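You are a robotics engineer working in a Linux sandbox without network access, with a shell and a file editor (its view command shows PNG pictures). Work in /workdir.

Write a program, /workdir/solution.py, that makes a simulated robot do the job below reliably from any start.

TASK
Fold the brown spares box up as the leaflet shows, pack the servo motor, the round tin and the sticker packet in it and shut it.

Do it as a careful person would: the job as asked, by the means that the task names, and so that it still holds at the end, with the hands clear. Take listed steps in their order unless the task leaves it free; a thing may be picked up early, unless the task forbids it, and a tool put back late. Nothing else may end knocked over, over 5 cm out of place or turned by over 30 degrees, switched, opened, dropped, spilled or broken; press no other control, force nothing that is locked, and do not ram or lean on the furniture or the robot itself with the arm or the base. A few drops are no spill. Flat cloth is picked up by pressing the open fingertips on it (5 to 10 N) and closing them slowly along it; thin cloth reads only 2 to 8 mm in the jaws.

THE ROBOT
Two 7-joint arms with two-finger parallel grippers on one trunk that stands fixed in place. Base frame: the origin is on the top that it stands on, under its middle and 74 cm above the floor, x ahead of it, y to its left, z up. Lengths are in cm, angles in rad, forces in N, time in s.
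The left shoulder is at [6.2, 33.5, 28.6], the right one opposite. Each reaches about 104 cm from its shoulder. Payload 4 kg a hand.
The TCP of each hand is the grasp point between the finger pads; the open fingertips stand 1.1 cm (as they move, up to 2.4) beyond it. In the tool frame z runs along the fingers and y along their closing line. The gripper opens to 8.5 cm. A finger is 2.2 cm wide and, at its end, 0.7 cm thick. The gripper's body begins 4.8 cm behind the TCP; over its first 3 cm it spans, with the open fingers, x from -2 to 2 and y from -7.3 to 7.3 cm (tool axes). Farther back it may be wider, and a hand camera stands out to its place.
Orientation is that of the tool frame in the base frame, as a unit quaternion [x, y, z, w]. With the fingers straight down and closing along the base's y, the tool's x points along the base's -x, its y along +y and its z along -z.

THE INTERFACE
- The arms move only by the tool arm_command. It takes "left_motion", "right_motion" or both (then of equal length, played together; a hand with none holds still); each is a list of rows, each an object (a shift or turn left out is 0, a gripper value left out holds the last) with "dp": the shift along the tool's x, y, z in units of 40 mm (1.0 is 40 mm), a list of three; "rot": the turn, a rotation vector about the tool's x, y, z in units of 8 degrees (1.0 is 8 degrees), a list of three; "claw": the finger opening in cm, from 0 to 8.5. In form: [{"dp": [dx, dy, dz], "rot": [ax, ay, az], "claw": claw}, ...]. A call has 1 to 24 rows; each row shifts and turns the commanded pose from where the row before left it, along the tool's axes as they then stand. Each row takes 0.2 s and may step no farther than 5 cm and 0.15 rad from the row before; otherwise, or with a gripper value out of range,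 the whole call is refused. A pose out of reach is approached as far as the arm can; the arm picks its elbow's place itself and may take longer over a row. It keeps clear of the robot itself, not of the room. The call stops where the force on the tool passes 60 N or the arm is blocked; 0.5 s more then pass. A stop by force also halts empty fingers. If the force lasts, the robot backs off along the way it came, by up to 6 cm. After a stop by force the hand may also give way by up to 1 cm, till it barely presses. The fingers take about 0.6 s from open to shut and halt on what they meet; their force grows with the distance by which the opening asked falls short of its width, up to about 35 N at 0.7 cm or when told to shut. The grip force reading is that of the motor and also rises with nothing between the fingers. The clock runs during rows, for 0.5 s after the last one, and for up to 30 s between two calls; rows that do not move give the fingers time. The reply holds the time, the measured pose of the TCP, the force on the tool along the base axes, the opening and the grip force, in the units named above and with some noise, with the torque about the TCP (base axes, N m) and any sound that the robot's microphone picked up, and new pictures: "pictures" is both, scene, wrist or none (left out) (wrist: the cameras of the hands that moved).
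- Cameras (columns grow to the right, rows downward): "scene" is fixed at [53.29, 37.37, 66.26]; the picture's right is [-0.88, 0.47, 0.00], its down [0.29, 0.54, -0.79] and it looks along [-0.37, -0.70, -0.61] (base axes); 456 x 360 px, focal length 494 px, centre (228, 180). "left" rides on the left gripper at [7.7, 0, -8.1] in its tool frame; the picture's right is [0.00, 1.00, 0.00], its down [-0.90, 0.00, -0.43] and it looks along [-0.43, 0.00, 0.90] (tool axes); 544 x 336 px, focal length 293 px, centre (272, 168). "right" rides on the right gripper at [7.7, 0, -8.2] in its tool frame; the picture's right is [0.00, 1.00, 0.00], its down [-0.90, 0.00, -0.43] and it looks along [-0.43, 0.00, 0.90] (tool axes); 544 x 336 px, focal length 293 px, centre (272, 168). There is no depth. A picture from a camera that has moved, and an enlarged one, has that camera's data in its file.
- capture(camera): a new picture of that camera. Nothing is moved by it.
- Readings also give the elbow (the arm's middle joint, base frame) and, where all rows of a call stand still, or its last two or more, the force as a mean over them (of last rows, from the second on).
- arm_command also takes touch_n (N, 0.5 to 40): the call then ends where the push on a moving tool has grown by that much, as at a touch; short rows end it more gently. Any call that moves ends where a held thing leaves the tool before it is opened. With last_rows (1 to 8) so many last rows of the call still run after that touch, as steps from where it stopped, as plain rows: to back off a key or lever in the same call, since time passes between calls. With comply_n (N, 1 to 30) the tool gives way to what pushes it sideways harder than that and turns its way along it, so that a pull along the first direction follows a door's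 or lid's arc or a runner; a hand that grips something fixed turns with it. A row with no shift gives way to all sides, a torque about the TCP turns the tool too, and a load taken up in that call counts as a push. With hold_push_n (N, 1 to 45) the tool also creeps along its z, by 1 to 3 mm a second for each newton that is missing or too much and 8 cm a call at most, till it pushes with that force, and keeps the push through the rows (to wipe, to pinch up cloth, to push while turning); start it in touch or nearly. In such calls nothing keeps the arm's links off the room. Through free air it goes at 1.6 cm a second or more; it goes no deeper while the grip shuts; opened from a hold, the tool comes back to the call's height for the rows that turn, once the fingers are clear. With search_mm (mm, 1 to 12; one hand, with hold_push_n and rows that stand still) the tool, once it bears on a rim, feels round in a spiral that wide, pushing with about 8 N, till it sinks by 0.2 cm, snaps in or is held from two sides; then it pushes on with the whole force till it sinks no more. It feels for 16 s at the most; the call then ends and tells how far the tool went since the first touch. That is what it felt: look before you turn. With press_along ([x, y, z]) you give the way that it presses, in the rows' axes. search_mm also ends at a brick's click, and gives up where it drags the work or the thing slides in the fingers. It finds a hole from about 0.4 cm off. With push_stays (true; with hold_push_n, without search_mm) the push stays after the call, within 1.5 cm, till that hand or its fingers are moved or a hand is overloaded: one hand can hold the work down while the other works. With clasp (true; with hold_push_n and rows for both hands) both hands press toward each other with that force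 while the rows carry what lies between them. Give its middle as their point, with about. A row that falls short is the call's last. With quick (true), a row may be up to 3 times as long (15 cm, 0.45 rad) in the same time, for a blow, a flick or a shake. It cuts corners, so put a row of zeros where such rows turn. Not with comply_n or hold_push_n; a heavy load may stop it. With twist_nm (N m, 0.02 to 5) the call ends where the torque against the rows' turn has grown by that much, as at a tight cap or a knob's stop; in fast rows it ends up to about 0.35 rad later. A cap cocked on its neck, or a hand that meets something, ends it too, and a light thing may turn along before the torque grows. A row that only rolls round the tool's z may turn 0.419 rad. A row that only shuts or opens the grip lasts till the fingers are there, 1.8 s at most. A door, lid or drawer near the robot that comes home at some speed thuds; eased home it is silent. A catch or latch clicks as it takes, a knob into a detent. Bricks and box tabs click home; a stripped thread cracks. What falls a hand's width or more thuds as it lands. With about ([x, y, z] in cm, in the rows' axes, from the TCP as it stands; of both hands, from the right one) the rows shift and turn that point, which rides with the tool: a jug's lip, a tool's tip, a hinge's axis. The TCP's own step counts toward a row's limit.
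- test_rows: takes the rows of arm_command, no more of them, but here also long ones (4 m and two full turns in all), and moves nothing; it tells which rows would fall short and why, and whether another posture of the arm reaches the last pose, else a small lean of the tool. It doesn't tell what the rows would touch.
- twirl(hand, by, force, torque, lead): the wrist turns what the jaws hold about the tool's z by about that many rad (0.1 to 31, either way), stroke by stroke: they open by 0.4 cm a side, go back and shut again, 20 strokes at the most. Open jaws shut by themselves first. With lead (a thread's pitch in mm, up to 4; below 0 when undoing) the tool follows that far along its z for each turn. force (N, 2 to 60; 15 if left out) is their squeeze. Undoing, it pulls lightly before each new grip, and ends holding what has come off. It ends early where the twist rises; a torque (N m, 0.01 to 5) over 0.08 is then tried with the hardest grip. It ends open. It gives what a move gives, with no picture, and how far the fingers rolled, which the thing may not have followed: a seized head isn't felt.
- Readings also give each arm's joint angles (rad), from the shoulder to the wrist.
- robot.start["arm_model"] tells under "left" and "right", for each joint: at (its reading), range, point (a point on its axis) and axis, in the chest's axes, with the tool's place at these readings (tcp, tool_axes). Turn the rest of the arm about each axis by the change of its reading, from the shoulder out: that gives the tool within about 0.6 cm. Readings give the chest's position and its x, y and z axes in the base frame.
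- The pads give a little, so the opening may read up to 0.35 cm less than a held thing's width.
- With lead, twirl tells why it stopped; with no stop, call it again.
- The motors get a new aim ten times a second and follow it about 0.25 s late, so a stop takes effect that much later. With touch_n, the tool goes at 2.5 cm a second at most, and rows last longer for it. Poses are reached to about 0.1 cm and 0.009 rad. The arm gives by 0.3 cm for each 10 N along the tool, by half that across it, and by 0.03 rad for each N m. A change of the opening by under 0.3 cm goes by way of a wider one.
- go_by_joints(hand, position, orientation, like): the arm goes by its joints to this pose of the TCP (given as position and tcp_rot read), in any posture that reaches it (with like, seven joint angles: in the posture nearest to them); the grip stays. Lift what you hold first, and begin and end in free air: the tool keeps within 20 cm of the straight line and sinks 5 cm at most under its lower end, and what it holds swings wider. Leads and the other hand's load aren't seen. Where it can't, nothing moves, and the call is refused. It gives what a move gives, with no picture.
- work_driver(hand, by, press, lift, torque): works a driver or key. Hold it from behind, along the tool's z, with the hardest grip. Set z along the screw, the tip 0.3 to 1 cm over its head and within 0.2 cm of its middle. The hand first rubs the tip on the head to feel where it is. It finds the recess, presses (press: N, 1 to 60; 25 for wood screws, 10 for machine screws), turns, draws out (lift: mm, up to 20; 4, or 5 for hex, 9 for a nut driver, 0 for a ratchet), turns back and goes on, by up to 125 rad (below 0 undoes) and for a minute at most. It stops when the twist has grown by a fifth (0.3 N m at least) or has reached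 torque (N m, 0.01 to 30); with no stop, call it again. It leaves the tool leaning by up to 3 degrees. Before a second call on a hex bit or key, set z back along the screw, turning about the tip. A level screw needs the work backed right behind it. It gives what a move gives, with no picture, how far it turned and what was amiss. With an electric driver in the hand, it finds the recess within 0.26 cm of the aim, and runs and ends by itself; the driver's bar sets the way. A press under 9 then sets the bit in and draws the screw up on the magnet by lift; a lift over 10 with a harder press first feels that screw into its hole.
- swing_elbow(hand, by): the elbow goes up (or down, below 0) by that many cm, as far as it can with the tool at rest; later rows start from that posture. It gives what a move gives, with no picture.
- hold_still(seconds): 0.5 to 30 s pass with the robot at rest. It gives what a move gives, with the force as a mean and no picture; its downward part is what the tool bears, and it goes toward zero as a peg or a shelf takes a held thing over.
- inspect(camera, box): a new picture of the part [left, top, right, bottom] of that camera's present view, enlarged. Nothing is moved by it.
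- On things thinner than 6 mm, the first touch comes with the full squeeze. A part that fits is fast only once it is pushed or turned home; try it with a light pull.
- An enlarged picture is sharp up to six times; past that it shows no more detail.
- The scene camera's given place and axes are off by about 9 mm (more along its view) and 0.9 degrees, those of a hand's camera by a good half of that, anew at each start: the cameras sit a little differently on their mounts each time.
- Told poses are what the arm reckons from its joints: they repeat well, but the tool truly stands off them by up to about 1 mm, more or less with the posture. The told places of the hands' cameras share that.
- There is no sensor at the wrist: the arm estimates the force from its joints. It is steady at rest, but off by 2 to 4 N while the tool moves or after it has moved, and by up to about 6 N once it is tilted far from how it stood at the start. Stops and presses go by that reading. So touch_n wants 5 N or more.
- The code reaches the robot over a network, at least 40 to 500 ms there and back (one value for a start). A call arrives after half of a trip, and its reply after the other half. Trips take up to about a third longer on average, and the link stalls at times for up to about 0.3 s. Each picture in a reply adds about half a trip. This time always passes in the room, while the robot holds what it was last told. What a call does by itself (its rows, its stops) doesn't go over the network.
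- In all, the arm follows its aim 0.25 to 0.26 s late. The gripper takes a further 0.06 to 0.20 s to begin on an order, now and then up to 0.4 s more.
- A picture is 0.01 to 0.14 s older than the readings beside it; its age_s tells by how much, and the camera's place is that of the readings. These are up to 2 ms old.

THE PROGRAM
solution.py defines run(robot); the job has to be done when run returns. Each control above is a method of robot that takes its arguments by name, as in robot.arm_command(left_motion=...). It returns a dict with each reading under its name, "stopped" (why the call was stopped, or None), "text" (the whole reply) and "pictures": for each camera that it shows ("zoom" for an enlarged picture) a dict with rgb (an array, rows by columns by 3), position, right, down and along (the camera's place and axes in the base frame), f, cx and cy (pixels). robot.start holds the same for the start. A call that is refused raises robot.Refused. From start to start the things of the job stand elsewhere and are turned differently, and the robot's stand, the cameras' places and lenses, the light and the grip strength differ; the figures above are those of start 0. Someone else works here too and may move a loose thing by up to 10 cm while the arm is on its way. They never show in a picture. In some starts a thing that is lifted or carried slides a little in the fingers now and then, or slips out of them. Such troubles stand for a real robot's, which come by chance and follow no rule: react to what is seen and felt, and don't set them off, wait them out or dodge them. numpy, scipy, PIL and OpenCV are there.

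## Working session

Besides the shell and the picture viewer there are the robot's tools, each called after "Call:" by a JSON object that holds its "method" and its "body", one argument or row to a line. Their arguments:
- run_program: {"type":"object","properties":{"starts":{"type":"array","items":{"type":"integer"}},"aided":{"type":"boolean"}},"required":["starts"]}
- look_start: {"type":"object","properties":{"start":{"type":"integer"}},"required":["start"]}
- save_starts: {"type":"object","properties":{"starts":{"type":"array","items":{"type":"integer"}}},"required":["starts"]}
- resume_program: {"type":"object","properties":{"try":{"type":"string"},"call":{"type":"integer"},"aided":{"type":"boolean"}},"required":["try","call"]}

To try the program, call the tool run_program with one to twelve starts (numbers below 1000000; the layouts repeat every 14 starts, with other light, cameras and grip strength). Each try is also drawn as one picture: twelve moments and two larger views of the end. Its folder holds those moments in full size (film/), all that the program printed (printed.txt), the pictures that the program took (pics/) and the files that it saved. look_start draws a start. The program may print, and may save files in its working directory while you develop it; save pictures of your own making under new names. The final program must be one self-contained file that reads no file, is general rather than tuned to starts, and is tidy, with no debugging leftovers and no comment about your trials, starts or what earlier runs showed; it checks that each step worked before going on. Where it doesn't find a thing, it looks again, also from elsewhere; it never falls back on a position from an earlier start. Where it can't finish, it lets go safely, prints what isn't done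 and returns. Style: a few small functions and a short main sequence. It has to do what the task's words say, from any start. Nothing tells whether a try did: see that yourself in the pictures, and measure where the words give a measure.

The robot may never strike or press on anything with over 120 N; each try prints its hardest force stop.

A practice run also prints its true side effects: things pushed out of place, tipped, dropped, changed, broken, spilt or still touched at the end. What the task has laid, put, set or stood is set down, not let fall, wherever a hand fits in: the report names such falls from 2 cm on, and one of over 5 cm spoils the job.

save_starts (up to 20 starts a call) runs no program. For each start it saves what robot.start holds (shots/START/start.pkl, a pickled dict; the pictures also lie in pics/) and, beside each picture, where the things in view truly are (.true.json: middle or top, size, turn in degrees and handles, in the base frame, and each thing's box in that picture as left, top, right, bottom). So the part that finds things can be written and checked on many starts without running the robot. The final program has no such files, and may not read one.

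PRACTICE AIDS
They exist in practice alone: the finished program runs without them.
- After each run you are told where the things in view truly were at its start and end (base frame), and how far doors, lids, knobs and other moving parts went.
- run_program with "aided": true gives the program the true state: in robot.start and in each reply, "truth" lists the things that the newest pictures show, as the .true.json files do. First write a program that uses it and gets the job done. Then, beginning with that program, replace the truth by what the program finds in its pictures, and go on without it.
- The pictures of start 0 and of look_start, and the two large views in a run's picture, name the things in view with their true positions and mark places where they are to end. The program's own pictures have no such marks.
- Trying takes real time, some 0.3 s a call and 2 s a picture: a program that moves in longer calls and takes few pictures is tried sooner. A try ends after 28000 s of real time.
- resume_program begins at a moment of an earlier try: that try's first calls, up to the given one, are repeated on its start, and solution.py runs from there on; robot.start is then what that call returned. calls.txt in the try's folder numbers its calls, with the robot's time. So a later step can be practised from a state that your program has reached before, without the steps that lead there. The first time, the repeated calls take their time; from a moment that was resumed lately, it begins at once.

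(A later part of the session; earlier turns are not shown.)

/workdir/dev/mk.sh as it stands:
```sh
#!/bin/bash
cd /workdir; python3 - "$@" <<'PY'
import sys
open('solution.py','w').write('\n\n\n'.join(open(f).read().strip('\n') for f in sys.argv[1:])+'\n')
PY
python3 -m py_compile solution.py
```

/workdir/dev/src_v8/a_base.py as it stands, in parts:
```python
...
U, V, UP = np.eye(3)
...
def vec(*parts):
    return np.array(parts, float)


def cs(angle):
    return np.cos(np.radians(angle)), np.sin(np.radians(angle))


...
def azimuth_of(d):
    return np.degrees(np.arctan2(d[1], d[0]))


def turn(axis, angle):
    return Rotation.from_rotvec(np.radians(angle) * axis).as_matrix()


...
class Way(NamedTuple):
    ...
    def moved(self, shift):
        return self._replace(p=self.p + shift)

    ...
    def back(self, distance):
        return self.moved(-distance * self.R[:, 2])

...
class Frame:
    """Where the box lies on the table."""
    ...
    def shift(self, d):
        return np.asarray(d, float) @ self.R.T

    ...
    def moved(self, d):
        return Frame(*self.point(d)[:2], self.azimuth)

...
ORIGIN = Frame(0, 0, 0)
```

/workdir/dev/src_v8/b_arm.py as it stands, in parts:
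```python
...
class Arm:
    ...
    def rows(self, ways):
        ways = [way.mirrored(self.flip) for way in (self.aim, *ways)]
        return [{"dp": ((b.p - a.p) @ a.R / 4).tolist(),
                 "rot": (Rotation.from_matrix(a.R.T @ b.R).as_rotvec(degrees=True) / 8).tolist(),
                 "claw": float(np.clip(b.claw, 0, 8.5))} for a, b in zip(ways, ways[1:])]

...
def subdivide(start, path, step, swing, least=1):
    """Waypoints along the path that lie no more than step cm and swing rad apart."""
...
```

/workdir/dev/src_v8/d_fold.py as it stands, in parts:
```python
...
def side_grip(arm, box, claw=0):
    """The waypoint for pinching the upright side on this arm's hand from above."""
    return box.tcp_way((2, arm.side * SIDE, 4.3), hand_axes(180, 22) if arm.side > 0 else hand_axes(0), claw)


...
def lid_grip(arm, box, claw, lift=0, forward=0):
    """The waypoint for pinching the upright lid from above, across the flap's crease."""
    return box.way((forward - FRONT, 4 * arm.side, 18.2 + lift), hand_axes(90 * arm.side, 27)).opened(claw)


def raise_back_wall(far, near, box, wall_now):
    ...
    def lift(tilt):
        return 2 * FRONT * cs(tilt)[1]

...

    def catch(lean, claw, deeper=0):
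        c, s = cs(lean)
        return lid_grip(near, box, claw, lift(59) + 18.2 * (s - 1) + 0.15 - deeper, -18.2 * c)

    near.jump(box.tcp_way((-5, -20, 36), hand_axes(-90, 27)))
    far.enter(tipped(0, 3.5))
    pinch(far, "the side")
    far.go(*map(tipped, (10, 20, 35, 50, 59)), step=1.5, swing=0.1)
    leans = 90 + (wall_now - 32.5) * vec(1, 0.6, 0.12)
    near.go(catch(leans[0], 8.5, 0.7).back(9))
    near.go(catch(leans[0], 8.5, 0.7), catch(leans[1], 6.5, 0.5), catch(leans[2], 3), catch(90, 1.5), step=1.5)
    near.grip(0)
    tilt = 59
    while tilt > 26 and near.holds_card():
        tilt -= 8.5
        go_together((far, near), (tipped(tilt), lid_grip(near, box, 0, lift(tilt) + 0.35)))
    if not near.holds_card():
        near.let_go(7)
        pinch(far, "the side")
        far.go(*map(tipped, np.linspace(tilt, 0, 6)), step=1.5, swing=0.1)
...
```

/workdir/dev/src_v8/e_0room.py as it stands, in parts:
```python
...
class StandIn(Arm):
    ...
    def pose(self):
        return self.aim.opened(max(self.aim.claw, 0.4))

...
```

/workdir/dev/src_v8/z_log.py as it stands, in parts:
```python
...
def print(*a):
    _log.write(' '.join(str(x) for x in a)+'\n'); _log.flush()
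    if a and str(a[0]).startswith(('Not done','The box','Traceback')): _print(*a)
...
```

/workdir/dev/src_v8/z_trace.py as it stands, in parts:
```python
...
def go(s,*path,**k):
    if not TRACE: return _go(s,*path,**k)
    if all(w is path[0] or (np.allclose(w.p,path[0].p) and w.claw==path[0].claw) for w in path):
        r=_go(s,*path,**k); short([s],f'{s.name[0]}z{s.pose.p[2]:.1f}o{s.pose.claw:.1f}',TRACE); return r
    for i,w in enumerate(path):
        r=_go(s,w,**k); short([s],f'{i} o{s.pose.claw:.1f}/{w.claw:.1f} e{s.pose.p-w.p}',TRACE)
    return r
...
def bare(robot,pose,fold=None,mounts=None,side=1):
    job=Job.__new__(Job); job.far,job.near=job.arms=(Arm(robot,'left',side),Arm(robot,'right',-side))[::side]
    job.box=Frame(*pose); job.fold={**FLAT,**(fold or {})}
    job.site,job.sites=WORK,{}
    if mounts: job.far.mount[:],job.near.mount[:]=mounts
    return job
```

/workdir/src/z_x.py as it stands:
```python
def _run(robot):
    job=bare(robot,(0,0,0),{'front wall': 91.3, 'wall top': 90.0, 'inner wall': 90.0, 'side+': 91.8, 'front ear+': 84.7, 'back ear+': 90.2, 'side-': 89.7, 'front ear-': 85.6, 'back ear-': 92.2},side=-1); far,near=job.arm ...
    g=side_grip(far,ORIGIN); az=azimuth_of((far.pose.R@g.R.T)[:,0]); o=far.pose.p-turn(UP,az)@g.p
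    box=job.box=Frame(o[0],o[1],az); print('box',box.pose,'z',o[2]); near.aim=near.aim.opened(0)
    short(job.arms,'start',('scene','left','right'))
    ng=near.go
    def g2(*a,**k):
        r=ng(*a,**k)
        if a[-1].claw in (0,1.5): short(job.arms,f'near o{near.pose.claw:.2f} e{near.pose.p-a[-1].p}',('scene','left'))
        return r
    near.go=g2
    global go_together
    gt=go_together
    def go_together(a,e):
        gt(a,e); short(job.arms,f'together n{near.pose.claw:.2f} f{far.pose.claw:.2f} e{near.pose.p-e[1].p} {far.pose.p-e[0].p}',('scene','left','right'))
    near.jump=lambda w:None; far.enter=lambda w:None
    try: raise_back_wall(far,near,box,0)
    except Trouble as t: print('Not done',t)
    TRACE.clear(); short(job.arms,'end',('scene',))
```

Call:
{"method": "resume_program", "body": {
  "try": "083_start512",
  "call": 370,
  "aided": true
}}

```text
start 512: the program ran to its end; ended at 964 s after 23 calls; force stops 0; side effects: spares left side is still touched; picture: runs/085_start512/film.png
truly, at the start (base frame, cm): brown spares box middle [19.9, 16.3, 0.1], turned 140.0 degrees; servo motor middle [20.5, 42.2, 1.0], turned 19.0 degrees; brown spares box inside top [19.8, 16.2, 0.2], turned 140.0 degrees; round tin middle [42.2, 27.6, 1.0], turned 11.0 degrees; sticker packet middle [34.4, 35.1, 0.9], turned 19.0 degrees; leaflet middle [34.3, -7.0, 13.8], turned -139.0 degrees; brown spares box left side middle [28.1, 9.4, 0.1], turned to -0.0 degrees (shut 90.0, open 0.0); brown spares box left front ear middle [34.6, 17.1, 0.1], turned to -0.0 degrees (shut 90.0, open 0.0); brown spares box left back ear middle [21.6, 1.7, 0.1], turned to 0.0 degrees (shut 90.0, open 0.0); brown spares box front wall middle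 [26.4, 24.0, 0.1], turned to -0.0 degrees (shut 90.0, open 0.0); brown spares box wall top middle [28.3, 26.2, 0.1], turned to -0.0 degrees (shut 90.0, open 0.0); brown spares box inner wall middle [30.1, 28.4, 0.1], turned to -0.0 degrees (shut 90.0, open 0.0); brown spares box back wall middle [13.4, 8.6, 0.1], turned to -0.0 degrees (shut 90.0, open 0.0); brown spares box left lid wing middle [14.3, -5.5, 0.1], turned to 0.0 degrees (shut 90.0, open 0.0); brown spares box right side middle [11.7, 23.2, 0.1], turned to -0.0 degrees (shut 90.0, open 0.0); brown spares box lid middle [7.1, 1.1, 0.1], turned to 0.0 degrees (shut 90.0, open 0.0)
truly, at the end (base frame, cm): brown spares box middle [33.0, 22.3, 0.3], turned 105.0 degrees; servo motor middle [20.5, 42.2, 1.0], turned 19.0 degrees; brown spares box inside top [32.8, 22.3, 0.4], turned 105.0 degrees; round tin middle [23.5, 49.4, 1.0], turned 54.0 degrees; sticker packet middle [53.8, 14.1, 0.9], turned -21.0 degrees; brown spares box left side middle [34.9, 14.5, 2.9], turned to 90.1 degrees (shut 90.0, open 0.0); brown spares box inner wall middle [39.6, 24.1, 3.1], turned to 87.3 degrees (shut 90.0, open 0.0); brown spares box wall top middle [39.9, 24.1, 5.8], turned to 91.9 degrees (shut 90.0, open 0.0); brown spares box left back ear middle [27.5, 15.4, 2.7], turned to 94.8 degrees (shut 90.0, open 0.0); brown spares box front wall middle [40.1, 24.2, 3.1], turned to 89.5 degrees (shut 90.0, open 0.0); brown spares box back wall middle [23.2, 19.8, 0.1], turned to 1.3 degrees (shut 90.0, open 0.0); brown spares box right back ear middle [24.7, 25.6, 2.8], turned to 92.2 degrees (shut 90.0, open 0.0); brown spares box right side middle [30.9, 30.1, 3.0], turned to 89.9 degrees (shut 90.0, open 0.0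); leaflet middle [34.3, -7.0, 13.8], turned -139.0 degrees; brown spares box left lid wing middle [15.8, 7.7, 0.1], turned to 0.3 degrees (shut 90.0, open 0.0); brown spares box lid middle [13.7, 17.3, 0.2], turned to -0.0 degrees (shut 90.0, open 0.0)
truly, parts that move: brown spares box left side turns from 90 (shut) to 0 (open) degrees: -0 at the start, -0 to 90.1 on the way, 90.1 at the end; brown spares box left front ear turns from 90 (shut) to 0 (open) degrees: -0 at the start, -0 to 89.6 on the way, 89.6 at the end; brown spares box left back ear turns from 90 (shut) to 0 (open) degrees: 0 at the start, 0 to 94.9 on the way, 94.8 at the end; brown spares box front wall turns from 90 (shut) to 0 (open) degrees: -0 at the start, -0 to 89.5 on the way, 89.5 at the end; brown spares box wall top turns from 90 (shut) to 0 (open) degrees: -0 at the start, -0 to 92 on the way, 91.9 at the end; brown spares box inner wall turns from 90 (shut) to 0 (open) degrees: -0 at the start, -0 to 87.3 on the way, 87.3 at the end; brown spares box back wall turns from 90 (shut) to 0 (open) degrees: -0 at the start, -3.4 to 1.3 on the way, 1.3 at the end; brown spares box left lid wing turns from 90 (shut) to 0 (open) degrees: 0 at the start, 0 to 0.3 on the way, 0.3 at the end
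Not done the lid did not stay in the near hand
```

```bash
cd /workdir && cat runs/085_start512/log.txt; ls runs/085_start512/pics | grep png | tail -14 | tr '\n' ' '
```

```text
box [ 33.  -22.2 -14.9] z -0.03000000000000025
start S-=90 S+=90 FE+=90 BE-=92 BE+=95 FW=90 WT=92 IW=87 x=32.8 y=-22.4 az=-15.0
near o1.52 e[ 0.  -0.1  0. ] BW=-3 LID=-3 x=29.5 y=-21.3 tilt=57.0
near o0.00 e[ 0.  -0.1  0. ]
[14] nohold left 0.0 [ 24.5 -25.3  33.3]
[16] nohold left 0.0 [ 24.5 -25.3  33.3]
Not done the lid did not stay in the near hand
end BW=1 LID=-0 x=33.0 y=-22.3 tilt=1.0
424_scene.png 425_left.png 426_right.png 431_scene.png 432_left.png 434_scene.png 435_left.png 436_left.png 437_right.png 438_left.png 439_right.png 444_scene.png 
```

View /workdir/pics/m.png

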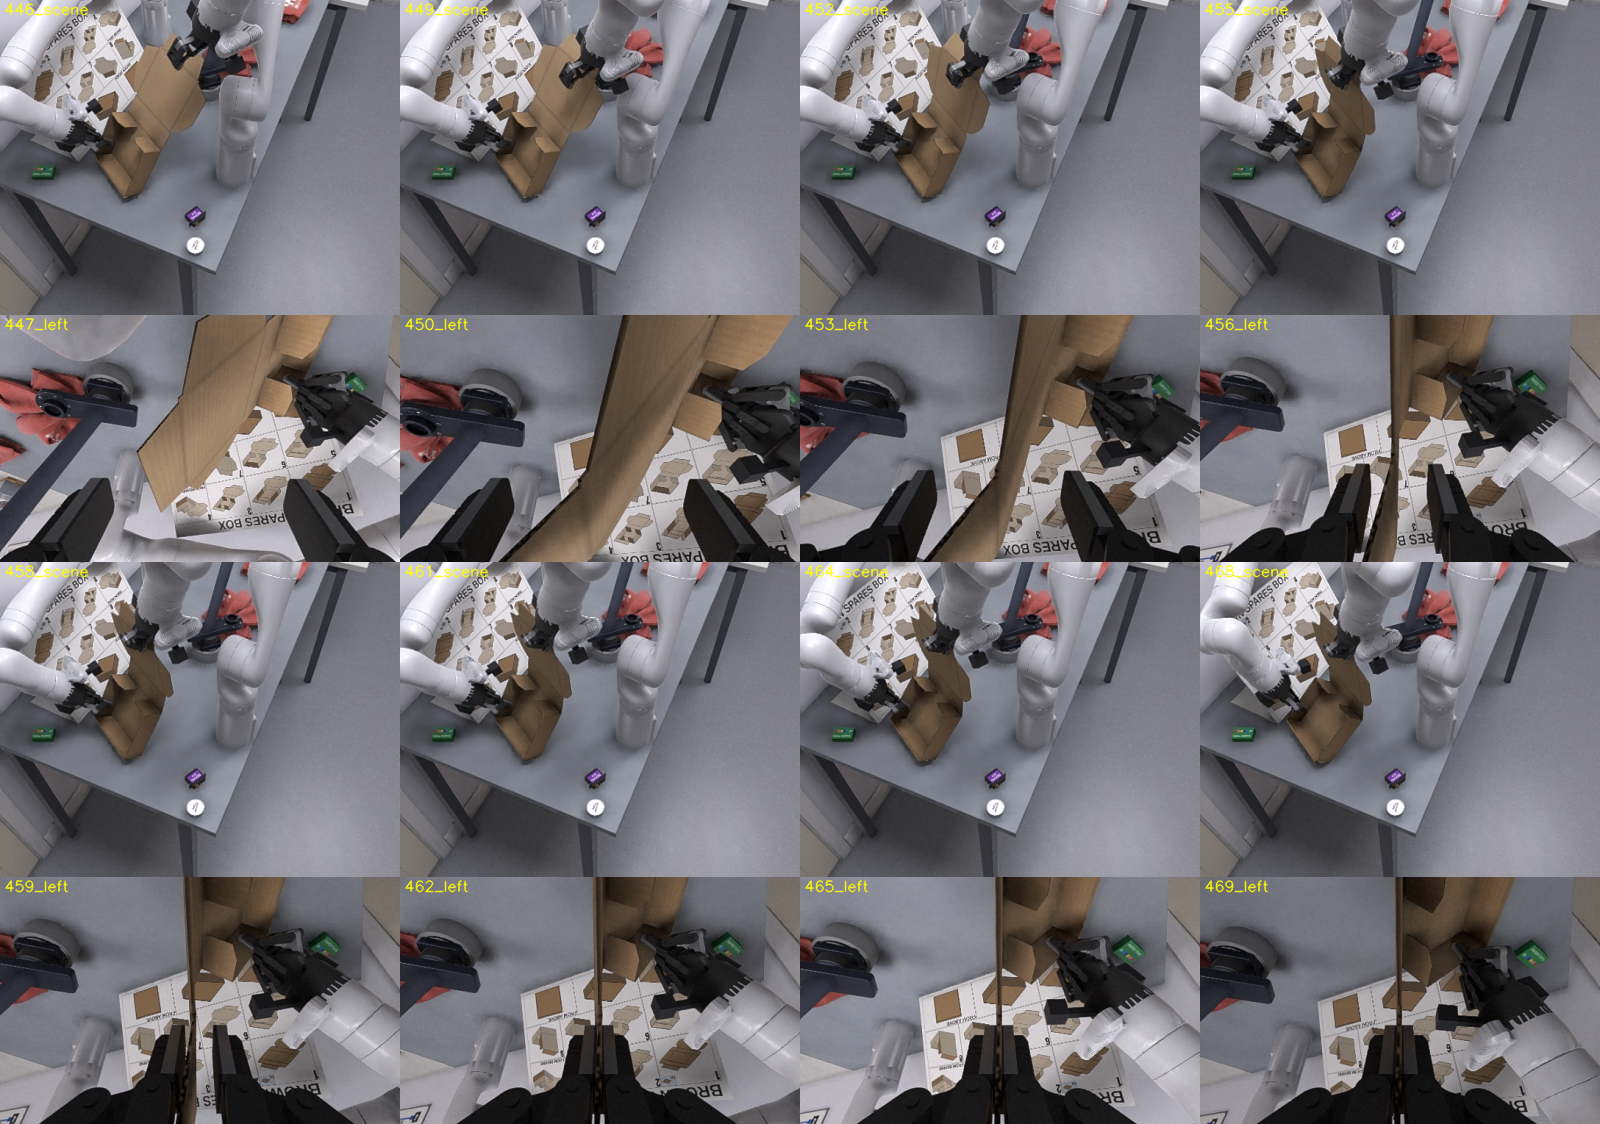

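```bash
cd /workdir && python3 - <<'E'
s=open('src/d_fold.py').read()
s=s.replace('''    def catch(lean, claw, deeper=0):
        c, s = cs(lean)
        return lid_grip(near, box, claw, lift(59) + 18.2 * (s - 1) + 0.15 - deeper, -18.2 * c)
''','''    def catch(lean, claw, deeper=0, behind=0):
        c, s = cs(lean)
        return lid_grip(near, box, claw, lift(59) + 18.2 * (s - 1) + 0.15 - deeper, -(18.2 + behind) * c)
''')
s=s.replace('''    near.go(catch(leans[0], 8.5, 0.7).back(9))
    near.go(catch(leans[0], 8.5, 0.7), catch(leans[1], 6.5, 0.5), catch(leans[2], 3), catch(90, 1.5), step=1.5)
''','''    astride = catch(leans[0], 8.5, 0.7, 4)  # the flap's tip leans back beyond the place of the grip
    near.go(astride.back(9))
    near.go(astride, catch(leans[1], 6.5, 0.5), catch(leans[2], 3), catch(90, 1.5), step=1.5)
''')
open('src/d_fold.py','w').write(s)
s=open('src/z_x.py').read()
s=s.replace("""        r=ng(*a,**k)
        if a[-1].claw in (0,1.5)""","""        if len(a)==4 and OFF is not None: a=(a[0].moved(box.shift(OFF*U)),*a[1:])
        if len(a)==1 and a[0].claw==8.5 and OFF is not None: a=(a[0].moved(box.shift(OFF*U)),)
        r=ng(*a,**k)
        if a[-1].claw in (0,1.5)""")
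s="OFF=0\n"+s
open('src/z_x.py','w').write(s)
E
dev/mk.sh src/[a-f]_*.py src/z_log.py src/z_trace.py src/z_x.py
```

```text
(no output)
```

Call:
{"method": "resume_program", "body": {
  "try": "083_start512",
  "call": 370,
  "aided": true
}}

```text
start 512: the program ran to its end; ended at 971 s after 36 calls; force stops 0; side effects: spares lid is still touched; spares flap is still touched; picture: runs/086_start512/film.png
truly, at the start (base frame, cm): brown spares box middle [19.9, 16.3, 0.1], turned 140.0 degrees; servo motor middle [20.5, 42.2, 1.0], turned 19.0 degrees; brown spares box inside top [19.8, 16.2, 0.2], turned 140.0 degrees; round tin middle [42.2, 27.6, 1.0], turned 11.0 degrees; sticker packet middle [34.4, 35.1, 0.9], turned 19.0 degrees; leaflet middle [34.3, -7.0, 13.8], turned -139.0 degrees; brown spares box left side middle [28.1, 9.4, 0.1], turned to -0.0 degrees (shut 90.0, open 0.0); brown spares box left front ear middle [34.6, 17.1, 0.1], turned to -0.0 degrees (shut 90.0, open 0.0); brown spares box left back ear middle [21.6, 1.7, 0.1], turned to 0.0 degrees (shut 90.0, open 0.0); brown spares box front wall middle [26.4, 24.0, 0.1], turned to -0.0 degrees (shut 90.0, open 0.0); brown spares box wall top middle [28.3, 26.2, 0.1], turned to -0.0 degrees (shut 90.0, open 0.0); brown spares box inner wall middle [30.1, 28.4, 0.1], turned to -0.0 degrees (shut 90.0, open 0.0); brown spares box back wall middle [13.4, 8.6, 0.1], turned to -0.0 degrees (shut 90.0, open 0.0); brown spares box left lid wing middle [14.3, -5.5, 0.1], turned to 0.0 degrees (shut 90.0, open 0.0); brown spares box right side middle [11.7, 23.2, 0.1], turned to -0.0 degrees (shut 90.0, open 0.0); brown spares box lid middle [7.1, 1.1, 0.1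], turned to 0.0 degrees (shut 90.0, open 0.0)
truly, at the end (base frame, cm): brown spares box middle [34.6, 22.9, 0.3], turned 105.0 degrees; servo motor middle [20.5, 42.2, 1.0], turned 19.0 degrees; brown spares box inside top [34.5, 22.8, 0.4], turned 105.0 degrees; round tin middle [23.5, 49.4, 1.0], turned 54.0 degrees; sticker packet middle [53.8, 14.1, 0.9], turned -21.0 degrees; brown spares box lid flap middle [25.8, 20.5, 22.0], turned to 0.3 degrees (shut 90.0, open 0.0); brown spares box right lid wing middle [23.2, 29.9, 13.1], turned to 0.1 degrees (shut 90.0, open 0.0); brown spares box lid middle [25.8, 20.5, 12.7], turned to 17.6 degrees (shut 90.0, open 0.0); brown spares box left lid wing middle [28.3, 11.0, 13.1], turned to 0.1 degrees (shut 90.0, open 0.0); brown spares box right back ear middle [26.4, 26.1, 3.2], turned to 92.2 degrees (shut 90.0, open 0.0); brown spares box back wall middle [26.6, 20.7, 3.1], turned to 70.5 degrees (shut 90.0, open 0.0); brown spares box right side middle [32.5, 30.7, 3.0], turned to 89.9 degrees (shut 90.0, open 0.0); brown spares box left back ear middle [29.3, 15.9, 3.2], turned to 94.8 degrees (shut 90.0, open 0.0); brown spares box left side middle [36.8, 15.0, 3.0], turned to 89.7 degrees (shut 90.0, open 0.0); brown spares box wall top middle [41.7, 24.8, 5.4], turned to 91.9 degrees (shut 90.0, open 0.0); leaflet middle [34.3, -7.0, 13.8], turned -139.0 degrees
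truly, parts that move: brown spares box left side turns from 90 (shut) to 0 (open) degrees: -0 at the start, -0 to 90.1 on the way, 89.7 at the end; brown spares box left front ear turns from 90 (shut) to 0 (open) degrees: -0 at the start, -0 to 89.6 on the way, 89.6 at the end; brown spares box left back ear turns from 90 (shut) to 0 (open) degrees: 0 at the start, 0 to 94.9 on the way, 94.8 at the end; brown spares box front wall turns from 90 (shut) to 0 (open) degrees: -0 at the start, -0 to 89.5 on the way, 89.5 at the end; brown spares box wall top turns from 90 (shut) to 0 (open) degrees: -0 at the start, -0 to 92 on the way, 91.9 at the end; brown spares box inner wall turns from 90 (shut) to 0 (open) degrees: -0 at the start, -0 to 87.3 on the way, 87.3 at the end; brown spares box back wall turns from 90 (shut) to 0 (open) degrees: -0 at the start, -3.3 to 70.5 on the way, 70.5 at the end; brown spares box left lid wing turns from 90 (shut) to 0 (open) degrees: 0 at the start, 0 to 0.1 on the way, 0.1 at the end
```

```bash
cd /workdir && cat runs/086_start512/log.txt; sed -i 's/^OFF=0/OFF=-2/' src/z_x.py; dev/mk.sh src/[a-f]_*.py src/z_log.py src/z_trace.py src/z_x.py
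```

```text
box [ 33.  -22.2 -14.9] z -0.03000000000000025
start S-=90 S+=90 FE+=90 BE-=92 BE+=95 FW=90 WT=92 IW=87 x=32.8 y=-22.4 az=-15.0
near o1.48 e[-0.  -0.1 -0. ] BW=17 LID=17 x=29.6 y=-21.4 tilt=59.0
near o0.21 e[-0.  -0.1  0. ] BW=25 LID=7 FL=-2
together n0.21 f0.21 e[ 0. -0. -0.] [-0.   0.   0.1] BW=35 LID=5 x=30.4 y=-21.6 az=-14.0 tilt=51.0
together n0.21 f0.21 e[-0.1 -0.1 -0. ] [ 0.  -0.   0.1] BW=42 x=31.2 y=-21.8 az=-15.0 tilt=43.0
together n0.21 f0.21 e[-0.  -0.1  0. ] [-0.1 -0.   0. ] BW=51 x=31.8 y=-22.0 az=-14.0 tilt=35.0
together n0.21 f0.21 e[-0.  -0.1  0.1] [ 0. -0.  0.] BW=59 x=32.3 az=-15.0 tilt=27.0
near o0.21 e[-0.1 -0.1  0. ] BW=70 LID=18 FL=0 x=34.6 y=-22.9 tilt=2.0
end
```

Call:
{"method": "resume_program", "body": {
  "try": "083_start512",
  "call": 370,
  "aided": true
}}

```text
start 512: the program ran to its end; ended at 952 s after 10 calls; force stops 0; side effects: spares left side is still touched; spares leaflet is still touched; picture: runs/087_start512/film.png
truly, at the start (base frame, cm): brown spares box middle [19.9, 16.3, 0.1], turned 140.0 degrees; servo motor middle [20.5, 42.2, 1.0], turned 19.0 degrees; brown spares box inside top [19.8, 16.2, 0.2], turned 140.0 degrees; round tin middle [42.2, 27.6, 1.0], turned 11.0 degrees; sticker packet middle [34.4, 35.1, 0.9], turned 19.0 degrees; leaflet middle [34.3, -7.0, 13.8], turned -139.0 degrees; brown spares box left side middle [28.1, 9.4, 0.1], turned to -0.0 degrees (shut 90.0, open 0.0); brown spares box left front ear middle [34.6, 17.1, 0.1], turned to -0.0 degrees (shut 90.0, open 0.0); brown spares box left back ear middle [21.6, 1.7, 0.1], turned to 0.0 degrees (shut 90.0, open 0.0); brown spares box front wall middle [26.4, 24.0, 0.1], turned to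 -0.0 degrees (shut 90.0, open 0.0); brown spares box wall top middle [28.3, 26.2, 0.1], turned to -0.0 degrees (shut 90.0, open 0.0); brown spares box inner wall middle [30.1, 28.4, 0.1], turned to -0.0 degrees (shut 90.0, open 0.0); brown spares box back wall middle [13.4, 8.6, 0.1], turned to -0.0 degrees (shut 90.0, open 0.0); brown spares box left lid wing middle [14.3, -5.5, 0.1], turned to 0.0 degrees (shut 90.0, open 0.0); brown spares box right side middle [11.7, 23.2, 0.1], turned to -0.0 degrees (shut 90.0, open 0.0); brown spares box lid middle [7.1, 1.1, 0.1], turned to 0.0 degrees (shut 90.0, open 0.0)
truly, at the end (base frame, cm): brown spares box middle [29.6, 21.4, 7.0], turned 105.0 degrees; servo motor middle [20.5, 42.2, 1.0], turned 19.0 degrees; brown spares box inside top [29.6, 21.4, 7.1], turned 105.0 degrees; round tin middle [23.5, 49.4, 1.0], turned 54.0 degrees; sticker packet middle [53.8, 14.1, 0.9], turned -21.0 degrees; brown spares box left side middle [33.9, 14.1, 8.3], turned to 90.1 degrees (shut 90.0, open 0.0); brown spares box lid flap middle [13.5, 17.1, 30.9], turned to 0.3 degrees (shut 90.0, open 0.0); brown spares box inner wall middle [35.3, 22.8, 2.4], turned to 87.3 degrees (shut 90.0, open 0.0); brown spares box wall top middle [37.6, 23.4, 3.5], turned to 92.0 degrees (shut 90.0, open 0.0); brown spares box left back ear middle [29.6, 15.9, 14.3], turned to 94.9 degrees (shut 90.0, open 0.0); brown spares box front wall middle [35.6, 22.9, 1.9], turned to 89.5 degrees (shut 90.0, open 0.0); brown spares box right lid wing middle [16.2, 28.0, 23.7], turned to 0.1 degrees (shut 90.0, open 0.0); brown spares box lid middle [18.9, 18.5, 23.4], turned to -2.6 degrees (shut 90.0, open 0.0); brown spares box back wall middle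 [24.4, 20.0, 15.6], turned to -3.3 degrees (shut 90.0, open 0.0); brown spares box right back ear middle [26.9, 26.1, 14.4], turned to 92.3 degrees (shut 90.0, open 0.0); brown spares box right side middle [29.8, 29.8, 8.4], turned to 89.9 degrees (shut 90.0, open 0.0)
truly, parts that move: brown spares box left side turns from 90 (shut) to 0 (open) degrees: -0 at the start, -0 to 90.1 on the way, 90.1 at the end; brown spares box left front ear turns from 90 (shut) to 0 (open) degrees: -0 at the start, -0 to 89.6 on the way, 89.6 at the end; brown spares box left back ear turns from 90 (shut) to 0 (open) degrees: 0 at the start, 0 to 94.9 on the way, 94.9 at the end; brown spares box front wall turns from 90 (shut) to 0 (open) degrees: -0 at the start, -0 to 89.5 on the way, 89.5 at the end; brown spares box wall top turns from 90 (shut) to 0 (open) degrees: -0 at the start, -0 to 92 on the way, 92 at the end; brown spares box inner wall turns from 90 (shut) to 0 (open) degrees: -0 at the start, -0 to 87.3 on the way, 87.3 at the end; brown spares box back wall turns from 90 (shut) to 0 (open) degrees: -0 at the start, -3.3 to -0 on the way, -3.3 at the end; brown spares box left lid wing turns from 90 (shut) to 0 (open) degrees: 0 at the start, 0 to 0.1 on the way, 0.1 at the end
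Not done a pose is out of the left arm's reach
```

```bash
cd /workdir && cat runs/087_start512/log.txt
```

```text
box [ 33.  -22.2 -14.9] z -0.03000000000000025
start S-=90 S+=90 FE+=90 BE-=92 BE+=95 FW=90 WT=92 IW=87 x=32.8 y=-22.4 az=-15.0
[9] left hand out of reach, approached as far as the arm can: row 6 (row 6: the arm would meet the robot's body; short by 1.5 cm and 0.0 rad)
Not done a pose is out of the left arm's reach
end BW=-3 LID=-3 x=29.6 y=-21.4 tilt=59.0
```

```bash
cd /workdir && cp src/z_x.py dev/z_x_512.py && cat > src/z_x.py <<'E'
def _run(robot):
    job=bare(robot,(0,0,0),{},side=-1); far,near=job.arms
    g=side_grip(far,ORIGIN); az=azimuth_of((far.pose.R@g.R.T)[:,0]); o=far.pose.p-turn(UP,az)@g.p
    box0=Frame(o[0],o[1],az)
    def catch(lean, claw, deeper=0, behind=0):
        c, s = cs(lean)
        return lid_grip(near, box, claw, 12.79 + 18.2 * (s - 1) + 0.15 - deeper, -(18.2 + behind) * c)
    leans = 90 + (0 - 32.5) * vec(1, 0.6, 0.12)
    for du,dv in ((0,0),(-1,0),(-2,0),(-3.5,0),(0,-2),(-1,-2),(-2,-2),(0,2),(-2,2)):
        box=box0.moved((du,dv,0)); out=[]
        for name in ('old','back','up','mix'):
            a=catch(leans[0],8.5,0.7,0 if name=='old' else 4)
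            h={'old':a.back(9),'back':a.back(9),'up':a.moved(8*UP),'mix':a.moved(8*UP+box.shift(1.5*U))}[name]
            ways=subdivide(near.aim,[h,a,catch(leans[1],6.5,0.5),catch(leans[2],3),catch(90,1.5)],2.5,0.14)
            r=robot.test_rows(left_motion=near.rows(ways[:24])); t=r['text']
            out.append(name+':'+('BAD '+t[t.find('short by'):][:16] if 'short by' in t else 'ok'))
        print(du,dv,len(ways),*out)
    print(t[:400])
E
dev/mk.sh src/[a-f]_*.py src/z_log.py src/z_trace.py src/z_x.py
```

```text
(no output)
```

Call:
{"method": "resume_program", "body": {
  "try": "083_start512",
  "call": 370
}}

```text
start 512: the program ran to its end; ended at 944 s after 38 calls; force stops 0; side effects: none; picture: runs/088_start512/film.png
truly, at the start (base frame, cm): brown spares box middle [19.9, 16.3, 0.1], turned 140.0 degrees; servo motor middle [20.5, 42.2, 1.0], turned 19.0 degrees; brown spares box inside top [19.8, 16.2, 0.2], turned 140.0 degrees; round tin middle [42.2, 27.6, 1.0], turned 11.0 degrees; sticker packet middle [34.4, 35.1, 0.9], turned 19.0 degrees; leaflet middle [34.3, -7.0, 13.8], turned -139.0 degrees; brown spares box left side middle [28.1, 9.4, 0.1], turned to -0.0 degrees (shut 90.0, open 0.0); brown spares box left front ear middle [34.6, 17.1, 0.1], turned to -0.0 degrees (shut 90.0, open 0.0); brown spares box left back ear middle [21.6, 1.7, 0.1], turned to 0.0 degrees (shut 90.0, open 0.0); brown spares box front wall middle [26.4, 24.0, 0.1], turned to -0.0 degrees (shut 90.0, open 0.0); brown spares box wall top middle [28.3, 26.2, 0.1], turned to -0.0 degrees (shut 90.0, open 0.0); brown spares box inner wall middle [30.1, 28.4, 0.1], turned to -0.0 degrees (shut 90.0, open 0.0); brown spares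 box back wall middle [13.4, 8.6, 0.1], turned to -0.0 degrees (shut 90.0, open 0.0); brown spares box left lid wing middle [14.3, -5.5, 0.1], turned to 0.0 degrees (shut 90.0, open 0.0); brown spares box right side middle [11.7, 23.2, 0.1], turned to -0.0 degrees (shut 90.0, open 0.0); brown spares box lid middle [7.1, 1.1, 0.1], turned to 0.0 degrees (shut 90.0, open 0.0)
truly, at the end (base frame, cm): brown spares box middle [32.8, 22.4, 0.1], turned 105.0 degrees; servo motor middle [20.5, 42.2, 1.0], turned 19.0 degrees; brown spares box inside top [32.7, 22.4, 0.2], turned 105.0 degrees; round tin middle [23.5, 49.4, 1.0], turned 54.0 degrees; sticker packet middle [53.8, 14.1, 0.9], turned -21.0 degrees; brown spares box left side middle [34.9, 14.6, 2.8], turned to 89.5 degrees (shut 90.0, open 0.0); brown spares box left front ear middle [41.1, 19.3, 2.8], turned to 89.6 degrees (shut 90.0, open 0.0); brown spares box left back ear middle [27.4, 15.5, 2.8], turned to 94.9 degrees (shut 90.0, open 0.0); brown spares box inner wall middle [39.5, 24.2, 2.8], turned to 87.2 degrees (shut 90.0, open 0.0); brown spares box wall top middle [39.8, 24.3, 5.4], turned to 92.0 degrees (shut 90.0, open 0.0); brown spares box front wall middle [40.0, 24.4, 2.8], turned to 89.5 degrees (shut 90.0, open 0.0); brown spares box back wall middle [23.0, 19.8, 0.1], turned to -0.0 degrees (shut 90.0, open 0.0); brown spares box right back ear middle [24.6, 25.7, 2.7], turned to 92.3 degrees (shut 90.0, open 0.0); brown spares box right side middle [30.7, 30.3, 2.8], turned to 89.9 degrees (shut 90.0, open 0.0); leaflet middle [34.3, -7.0, 13.8], turned -139.0 degrees; brown spares box left lid wing middle [15.8, 7.7, 0.1], turned to 0.1 degrees (shut 90.0, open 0.0)
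truly, parts that move: brown spares box left side turns from 90 (shut) to 0 (open) degrees: -0 at the start, -0 to 89.5 on the way, 89.5 at the end; brown spares box left front ear turns from 90 (shut) to 0 (open) degrees: -0 at the start, -0 to 89.6 on the way, 89.6 at the end; brown spares box left back ear turns from 90 (shut) to 0 (open) degrees: 0 at the start, 0 to 94.9 on the way, 94.9 at the end; brown spares box front wall turns from 90 (shut) to 0 (open) degrees: -0 at the start, -0 to 89.5 on the way, 89.5 at the end; brown spares box wall top turns from 90 (shut) to 0 (open) degrees: -0 at the start, -0 to 92 on the way, 92 at the end; brown spares box inner wall turns from 90 (shut) to 0 (open) degrees: -0 at the start, -0 to 87.2 on the way, 87.2 at the end; brown spares box back wall turns from 90 (shut) to 0 (open) degrees: -0 at the start, -0 to -0 on the way, -0 at the end; brown spares box left lid wing turns from 90 (shut) to 0 (open) degrees: 0 at the start, 0 to 0.1 on the way, 0.1 at the end
```

```bash
cd /workdir && cat runs/088_start512/log.txt
```

```text
0 0 19 old:ok back:ok up:ok mix:ok
-1 0 20 old:ok back:BAD short by 1.1 cm  up:BAD short by 1.6 cm  mix:BAD short by 1.7 cm 
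-2 0 20 old:ok back:BAD short by 1.7 cm  up:BAD short by 1.7 cm  mix:BAD short by 1.8 cm 
-3.5 0 20 old:BAD short by 1.1 cm  back:BAD short by 1.7 cm  up:BAD short by 1.6 cm  mix:BAD short by 1.8 cm 
0 -2 19 old:ok back:ok up:ok mix:ok
-1 -2 19 old:ok back:BAD short by 0.7 cm  up:BAD short by 1.2 cm  mix:BAD short by 1.1 cm 
-2 -2 19 old:ok back:BAD short by 0.8 cm  up:BAD short by 0.9 cm  mix:BAD short by 1.1 cm 
0 2 20 old:ok back:ok up:ok mix:ok
-2 2 21 old:ok back:BAD short by 1.8 cm  up:BAD short by 1.5 cm  mix:BAD short by 1.5 cm 
left hand would fall short: row 14 (row 14: the arm would meet the robot's body; short by 1.5 cm and 0.0 rad; another posture of the arm reaches the last pose)
```

```bash
cd /workdir && python3 - <<'E'
s=open('src/z_x.py').read()
s=s.replace("for name in ('old','back','up','mix'):","for name in ((3,0),(3,10),(3,15),(4,10),(4,15)):")
s=s.replace("a=catch(leans[0],8.5,0.7,0 if name=='old' else 4)","a=catch(leans[0],8.5,0.7,name[0]); a=a._replace(R=turn(UP,name[1])@a.R)")
s=s.replace("h={'old':a.back(9),'back':a.back(9),'up':a.moved(8*UP),'mix':a.moved(8*UP+box.shift(1.5*U))}[name]","h=a.back(9)")
s=s.replace("name+':'","str(name)+':'").replace("(0,-2),(-1,-2),(-2,-2),(0,2),(-2,2)","(-1,-2),(-2,-2),(-2,2)")
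open('src/z_x.py','w').write(s)
E
dev/mk.sh src/[a-f]_*.py src/z_log.py src/z_trace.py src/z_x.py
```

```text
(no output)
```

Call:
{"method": "resume_program", "body": {
  "try": "083_start512",
  "call": 370
}}

```text
start 512: the program ran to its end; ended at 944 s after 37 calls; force stops 0; side effects: none; picture: runs/089_start512/film.png
truly, at the start (base frame, cm): brown spares box middle [19.9, 16.3, 0.1], turned 140.0 degrees; servo motor middle [20.5, 42.2, 1.0], turned 19.0 degrees; brown spares box inside top [19.8, 16.2, 0.2], turned 140.0 degrees; round tin middle [42.2, 27.6, 1.0], turned 11.0 degrees; sticker packet middle [34.4, 35.1, 0.9], turned 19.0 degrees; leaflet middle [34.3, -7.0, 13.8], turned -139.0 degrees; brown spares box left side middle [28.1, 9.4, 0.1], turned to -0.0 degrees (shut 90.0, open 0.0); brown spares box left front ear middle [34.6, 17.1, 0.1], turned to -0.0 degrees (shut 90.0, open 0.0); brown spares box left back ear middle [21.6, 1.7, 0.1], turned to 0.0 degrees (shut 90.0, open 0.0); brown spares box front wall middle [26.4, 24.0, 0.1], turned to -0.0 degrees (shut 90.0, open 0.0); brown spares box wall top middle [28.3, 26.2, 0.1], turned to -0.0 degrees (shut 90.0, open 0.0); brown spares box inner wall middle [30.1, 28.4, 0.1], turned to -0.0 degrees (shut 90.0, open 0.0); brown spares box back wall middle [13.4, 8.6, 0.1], turned to -0.0 degrees (shut 90.0, open 0.0); brown spares box left lid wing middle [14.3, -5.5, 0.1], turned to 0.0 degrees (shut 90.0, open 0.0); brown spares box right side middle [11.7, 23.2, 0.1], turned to -0.0 degrees (shut 90.0, open 0.0); brown spares box lid middle [7.1, 1.1, 0.1], turned to 0.0 degrees (shut 90.0, open 0.0)
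truly, at the end (base frame, cm): brown spares box middle [32.8, 22.4, 0.1], turned 105.0 degrees; servo motor middle [20.5, 42.2, 1.0], turned 19.0 degrees; brown spares box inside top [32.7, 22.4, 0.2], turned 105.0 degrees; round tin middle [23.5, 49.4, 1.0], turned 54.0 degrees; sticker packet middle [53.8, 14.1, 0.9], turned -21.0 degrees; brown spares box left side middle [34.9, 14.6, 2.8], turned to 89.5 degrees (shut 90.0, open 0.0); brown spares box left front ear middle [41.1, 19.3, 2.8], turned to 89.6 degrees (shut 90.0, open 0.0); brown spares box left back ear middle [27.4, 15.5, 2.8], turned to 94.9 degrees (shut 90.0, open 0.0); brown spares box inner wall middle [39.5, 24.2, 2.8], turned to 87.2 degrees (shut 90.0, open 0.0); brown spares box wall top middle [39.8, 24.3, 5.4], turned to 92.0 degrees (shut 90.0, open 0.0); brown spares box front wall middle [40.0, 24.4, 2.8], turned to 89.5 degrees (shut 90.0, open 0.0); brown spares box back wall middle [23.0, 19.8, 0.1], turned to -0.0 degrees (shut 90.0, open 0.0); brown spares box right back ear middle [24.6, 25.7, 2.7], turned to 92.3 degrees (shut 90.0, open 0.0); brown spares box right side middle [30.7, 30.3, 2.8], turned to 89.9 degrees (shut 90.0, open 0.0); leaflet middle [34.3, -7.0, 13.8], turned -139.0 degrees; brown spares box left lid wing middle [15.8, 7.7, 0.1], turned to 0.1 degrees (shut 90.0, open 0.0)
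truly, parts that move: brown spares box left side turns from 90 (shut) to 0 (open) degrees: -0 at the start, -0 to 89.5 on the way, 89.5 at the end; brown spares box left front ear turns from 90 (shut) to 0 (open) degrees: -0 at the start, -0 to 89.6 on the way, 89.6 at the end; brown spares box left back ear turns from 90 (shut) to 0 (open) degrees: 0 at the start, 0 to 94.9 on the way, 94.9 at the end; brown spares box front wall turns from 90 (shut) to 0 (open) degrees: -0 at the start, -0 to 89.5 on the way, 89.5 at the end; brown spares box wall top turns from 90 (shut) to 0 (open) degrees: -0 at the start, -0 to 92 on the way, 92 at the end; brown spares box inner wall turns from 90 (shut) to 0 (open) degrees: -0 at the start, -0 to 87.2 on the way, 87.2 at the end; brown spares box back wall turns from 90 (shut) to 0 (open) degrees: -0 at the start, -0 to -0 on the way, -0 at the end; brown spares box left lid wing turns from 90 (shut) to 0 (open) degrees: 0 at the start, 0 to 0.1 on the way, 0.1 at the end
```

```bash
cd /workdir && cat runs/089_start512/log.txt; cat dev/p8.py | head -30
```

```text
0 0 19 (3, 0):ok (3, 10):ok (3, 15):ok (4, 10):ok (4, 15):ok
-1 0 19 (3, 0):BAD short by 1.1 cm  (3, 10):ok (3, 15):ok (4, 10):ok (4, 15):ok
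-2 0 19 (3, 0):BAD short by 1.5 cm  (3, 10):ok (3, 15):ok (4, 10):ok (4, 15):ok
-3.5 0 20 (3, 0):BAD short by 1.7 cm  (3, 10):BAD short by 1.1 cm  (3, 15):ok (4, 10):BAD short by 1.1 cm  (4, 15):BAD short by 1.1 cm 
-1 -2 18 (3, 0):BAD short by 0.6 cm  (3, 10):ok (3, 15):ok (4, 10):ok (4, 15):ok
-2 -2 19 (3, 0):BAD short by 0.7 cm  (3, 10):ok (3, 15):ok (4, 10):ok (4, 15):ok
-2 2 20 (3, 0):BAD short by 1.1 cm  (3, 10):ok (3, 15):ok (4, 10):ok (4, 15):ok
every row is in reach
exec(open('/workdir/dev/data.py').read())
class A: pass
import sys
src=open('/workdir/src/e_0room.py').read(); src=src[src.index('def choose_site'):]
src=src.replace("return np.hstack(margins).min(1)","LAST[:]=[m.min() if m.size else 99 for m in margins]; LAST.append(np.argmin(margins[2][0])%12); return np.hstack(margins).min(1)")
src=src.replace("return search(score, Frame(*site.pose[:2], azimuth), (3, 3, turning), (0.5, 0.5, 2))[0]","r=search(score, Frame(*site.pose[:2], azimuth), (3, 3, turning), (0.5, 0.5, 2))[0]; search(margin,r,(0,0,0),(1,1,1)); print('  ',r.pose,np.array(LAST)); return r")
LAST=[]; done=set(); exec(src)
for s,f in surveys().items():
    if str(s%14) not in sys.argv[1:] or (s%14 in done and s%14!=8): continue
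    done.add(s%14)
    W,b=survey_views(s,f)
    job=A(); job.arms=[]
    for n,sd in(('left',1),('right',-1)):
        a=A(); a.name,a.side,a.flip,a.shoulder=n,sd,vec(1,1,1),vec(6,33*sd,28.58); job.arms.append(StandIn(a))
    T=sight_things(W); job.box,job.fold,job.room=b,dict(FLAT),Room(W,b,T.values())
    r=Rehearsal(job); print(s,s%14,job.room.edge.pose,'borne sunk gap card2 feet3 farreach farupper nearreach nearupper ball')
    for st in(fold_tray,fold_lid,shut_box): st(r)
```

```bash
cd /workdir && python3 - <<'E'
s=open('src/d_fold.py').read()
s=s.replace('''    astride = catch(leans[0], 8.5, 0.7, 4)  # the flap's tip leans back beyond the place of the grip
''','''    astride = catch(leans[0], 8.5, 0.7, 3)  # set back, since the flap leans on beyond the place of the grip
    astride = astride._replace(R=turn(UP, 12) @ astride.R)  # with the camera turned off the shoulder
''')
open('src/d_fold.py','w').write(s)
E
cp dev/z_x_512.py src/z_x.py; sed -i 's/^OFF=.*/OFF=0.8/' src/z_x.py; dev/mk.sh src/[a-f]_*.py src/z_log.py src/z_trace.py src/z_x.py
```

```text
(no output)
```

Call:
{"method": "resume_program", "body": {
  "try": "083_start512",
  "call": 370,
  "aided": true
}}

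```text
start 512: the program ran to its end; ended at 967 s after 36 calls; force stops 0; side effects: spares lid is still touched; spares flap is still touched; picture: runs/090_start512/film.png
truly, at the start (base frame, cm): brown spares box middle [19.9, 16.3, 0.1], turned 140.0 degrees; servo motor middle [20.5, 42.2, 1.0], turned 19.0 degrees; brown spares box inside top [19.8, 16.2, 0.2], turned 140.0 degrees; round tin middle [42.2, 27.6, 1.0], turned 11.0 degrees; sticker packet middle [34.4, 35.1, 0.9], turned 19.0 degrees; leaflet middle [34.3, -7.0, 13.8], turned -139.0 degrees; brown spares box left side middle [28.1, 9.4, 0.1], turned to -0.0 degrees (shut 90.0, open 0.0); brown spares box left front ear middle [34.6, 17.1, 0.1], turned to -0.0 degrees (shut 90.0, open 0.0); brown spares box left back ear middle [21.6, 1.7, 0.1], turned to 0.0 degrees (shut 90.0, open 0.0); brown spares box front wall middle [26.4, 24.0, 0.1], turned to -0.0 degrees (shut 90.0, open 0.0); brown spares box wall top middle [28.3, 26.2, 0.1], turned to -0.0 degrees (shut 90.0, open 0.0); brown spares box inner wall middle [30.1, 28.4, 0.1], turned to -0.0 degrees (shut 90.0, open 0.0); brown spares box back wall middle [13.4, 8.6, 0.1], turned to -0.0 degrees (shut 90.0, open 0.0); brown spares box left lid wing middle [14.3, -5.5, 0.1], turned to 0.0 degrees (shut 90.0, open 0.0); brown spares box right side middle [11.7, 23.2, 0.1], turned to -0.0 degrees (shut 90.0, open 0.0); brown spares box lid middle [7.1, 1.1, 0.1], turned to 0.0 degrees (shut 90.0, open 0.0)
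truly, at the end (base frame, cm): brown spares box middle [34.5, 22.6, 0.3], turned 105.0 degrees; servo motor middle [20.5, 42.2, 1.0], turned 19.0 degrees; brown spares box inside top [34.3, 22.6, 0.4], turned 105.0 degrees; round tin middle [23.5, 49.4, 1.0], turned 54.0 degrees; sticker packet middle [53.8, 14.1, 0.9], turned -21.0 degrees; brown spares box lid flap middle [25.8, 20.3, 22.1], turned to 0.3 degrees (shut 90.0, open 0.0); brown spares box right lid wing middle [23.3, 29.8, 13.1], turned to 0.1 degrees (shut 90.0, open 0.0); brown spares box lid middle [25.8, 20.3, 12.7], turned to 16.8 degrees (shut 90.0, open 0.0); brown spares box left lid wing middle [28.3, 10.8, 13.1], turned to 0.1 degrees (shut 90.0, open 0.0); brown spares box right back ear middle [26.3, 25.9, 3.2], turned to 92.3 degrees (shut 90.0, open 0.0); brown spares box back wall middle [26.5, 20.5, 3.1], turned to 71.5 degrees (shut 90.0, open 0.0); brown spares box right side middle [32.5, 30.5, 3.0], turned to 89.9 degrees (shut 90.0, open 0.0); brown spares box left back ear middle [29.1, 15.8, 3.1], turned to 94.8 degrees (shut 90.0, open 0.0); brown spares box left side middle [36.6, 14.8, 3.0], turned to 90.2 degrees (shut 90.0, open 0.0); brown spares box wall top middle [41.6, 24.5, 5.4], turned to 91.9 degrees (shut 90.0, open 0.0); leaflet middle [34.3, -7.0, 13.8], turned -139.0 degrees
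truly, parts that move: brown spares box left side turns from 90 (shut) to 0 (open) degrees: -0 at the start, -0 to 90.3 on the way, 90.2 at the end; brown spares box left front ear turns from 90 (shut) to 0 (open) degrees: -0 at the start, -0 to 89.6 on the way, 89.6 at the end; brown spares box left back ear turns from 90 (shut) to 0 (open) degrees: 0 at the start, 0 to 94.9 on the way, 94.8 at the end; brown spares box front wall turns from 90 (shut) to 0 (open) degrees: -0 at the start, -0 to 89.5 on the way, 89.5 at the end; brown spares box wall top turns from 90 (shut) to 0 (open) degrees: -0 at the start, -0 to 92 on the way, 91.9 at the end; brown spares box inner wall turns from 90 (shut) to 0 (open) degrees: -0 at the start, -0 to 87.3 on the way, 87.3 at the end; brown spares box back wall turns from 90 (shut) to 0 (open) degrees: -0 at the start, -3.3 to 71.5 on the way, 71.5 at the end; brown spares box left lid wing turns from 90 (shut) to 0 (open) degrees: 0 at the start, 0 to 0.1 on the way, 0.1 at the end
```

```bash
cd /workdir && cat runs/090_start512/log.txt; sed -i 's/^OFF=.*/OFF=-1.8/' src/z_x.py; dev/mk.sh src/[a-f]_*.py src/z_log.py src/z_trace.py src/z_x.py
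```

```text
box [ 33.  -22.2 -14.9] z -0.03000000000000025
start S-=90 S+=90 FE+=90 BE-=92 BE+=95 FW=90 WT=92 IW=87 x=32.8 y=-22.4 az=-15.0
near o1.48 e[-0. -0. -0.] BW=17 LID=16 x=29.7 y=-21.4 az=-14.0 tilt=59.0
near o0.21 e[-0. -0.  0.] BW=24 LID=8
together n0.21 f0.21 e[-0.   0.  -0.1] [0.  0.  0.1] BW=34 LID=6 x=30.4 y=-21.6 tilt=51.0
together n0.21 f0.21 e[-0.1  0.  -0. ] [-0.  0.  0.] BW=41 x=31.1 y=-21.8 tilt=43.0
together n0.21 f0.21 e[-0.1 -0.  -0. ] [-0.1 -0.   0. ] BW=51 x=31.8 y=-22.0 tilt=35.0
together n0.21 f0.21 e[-0. -0. -0.] [ 0. -0.  0.] BW=60 x=32.3 tilt=26.0
near o0.21 e[-0.  0.  0.] BW=72 LID=17 x=34.5 y=-22.6 az=-15.0 tilt=2.0
end
```

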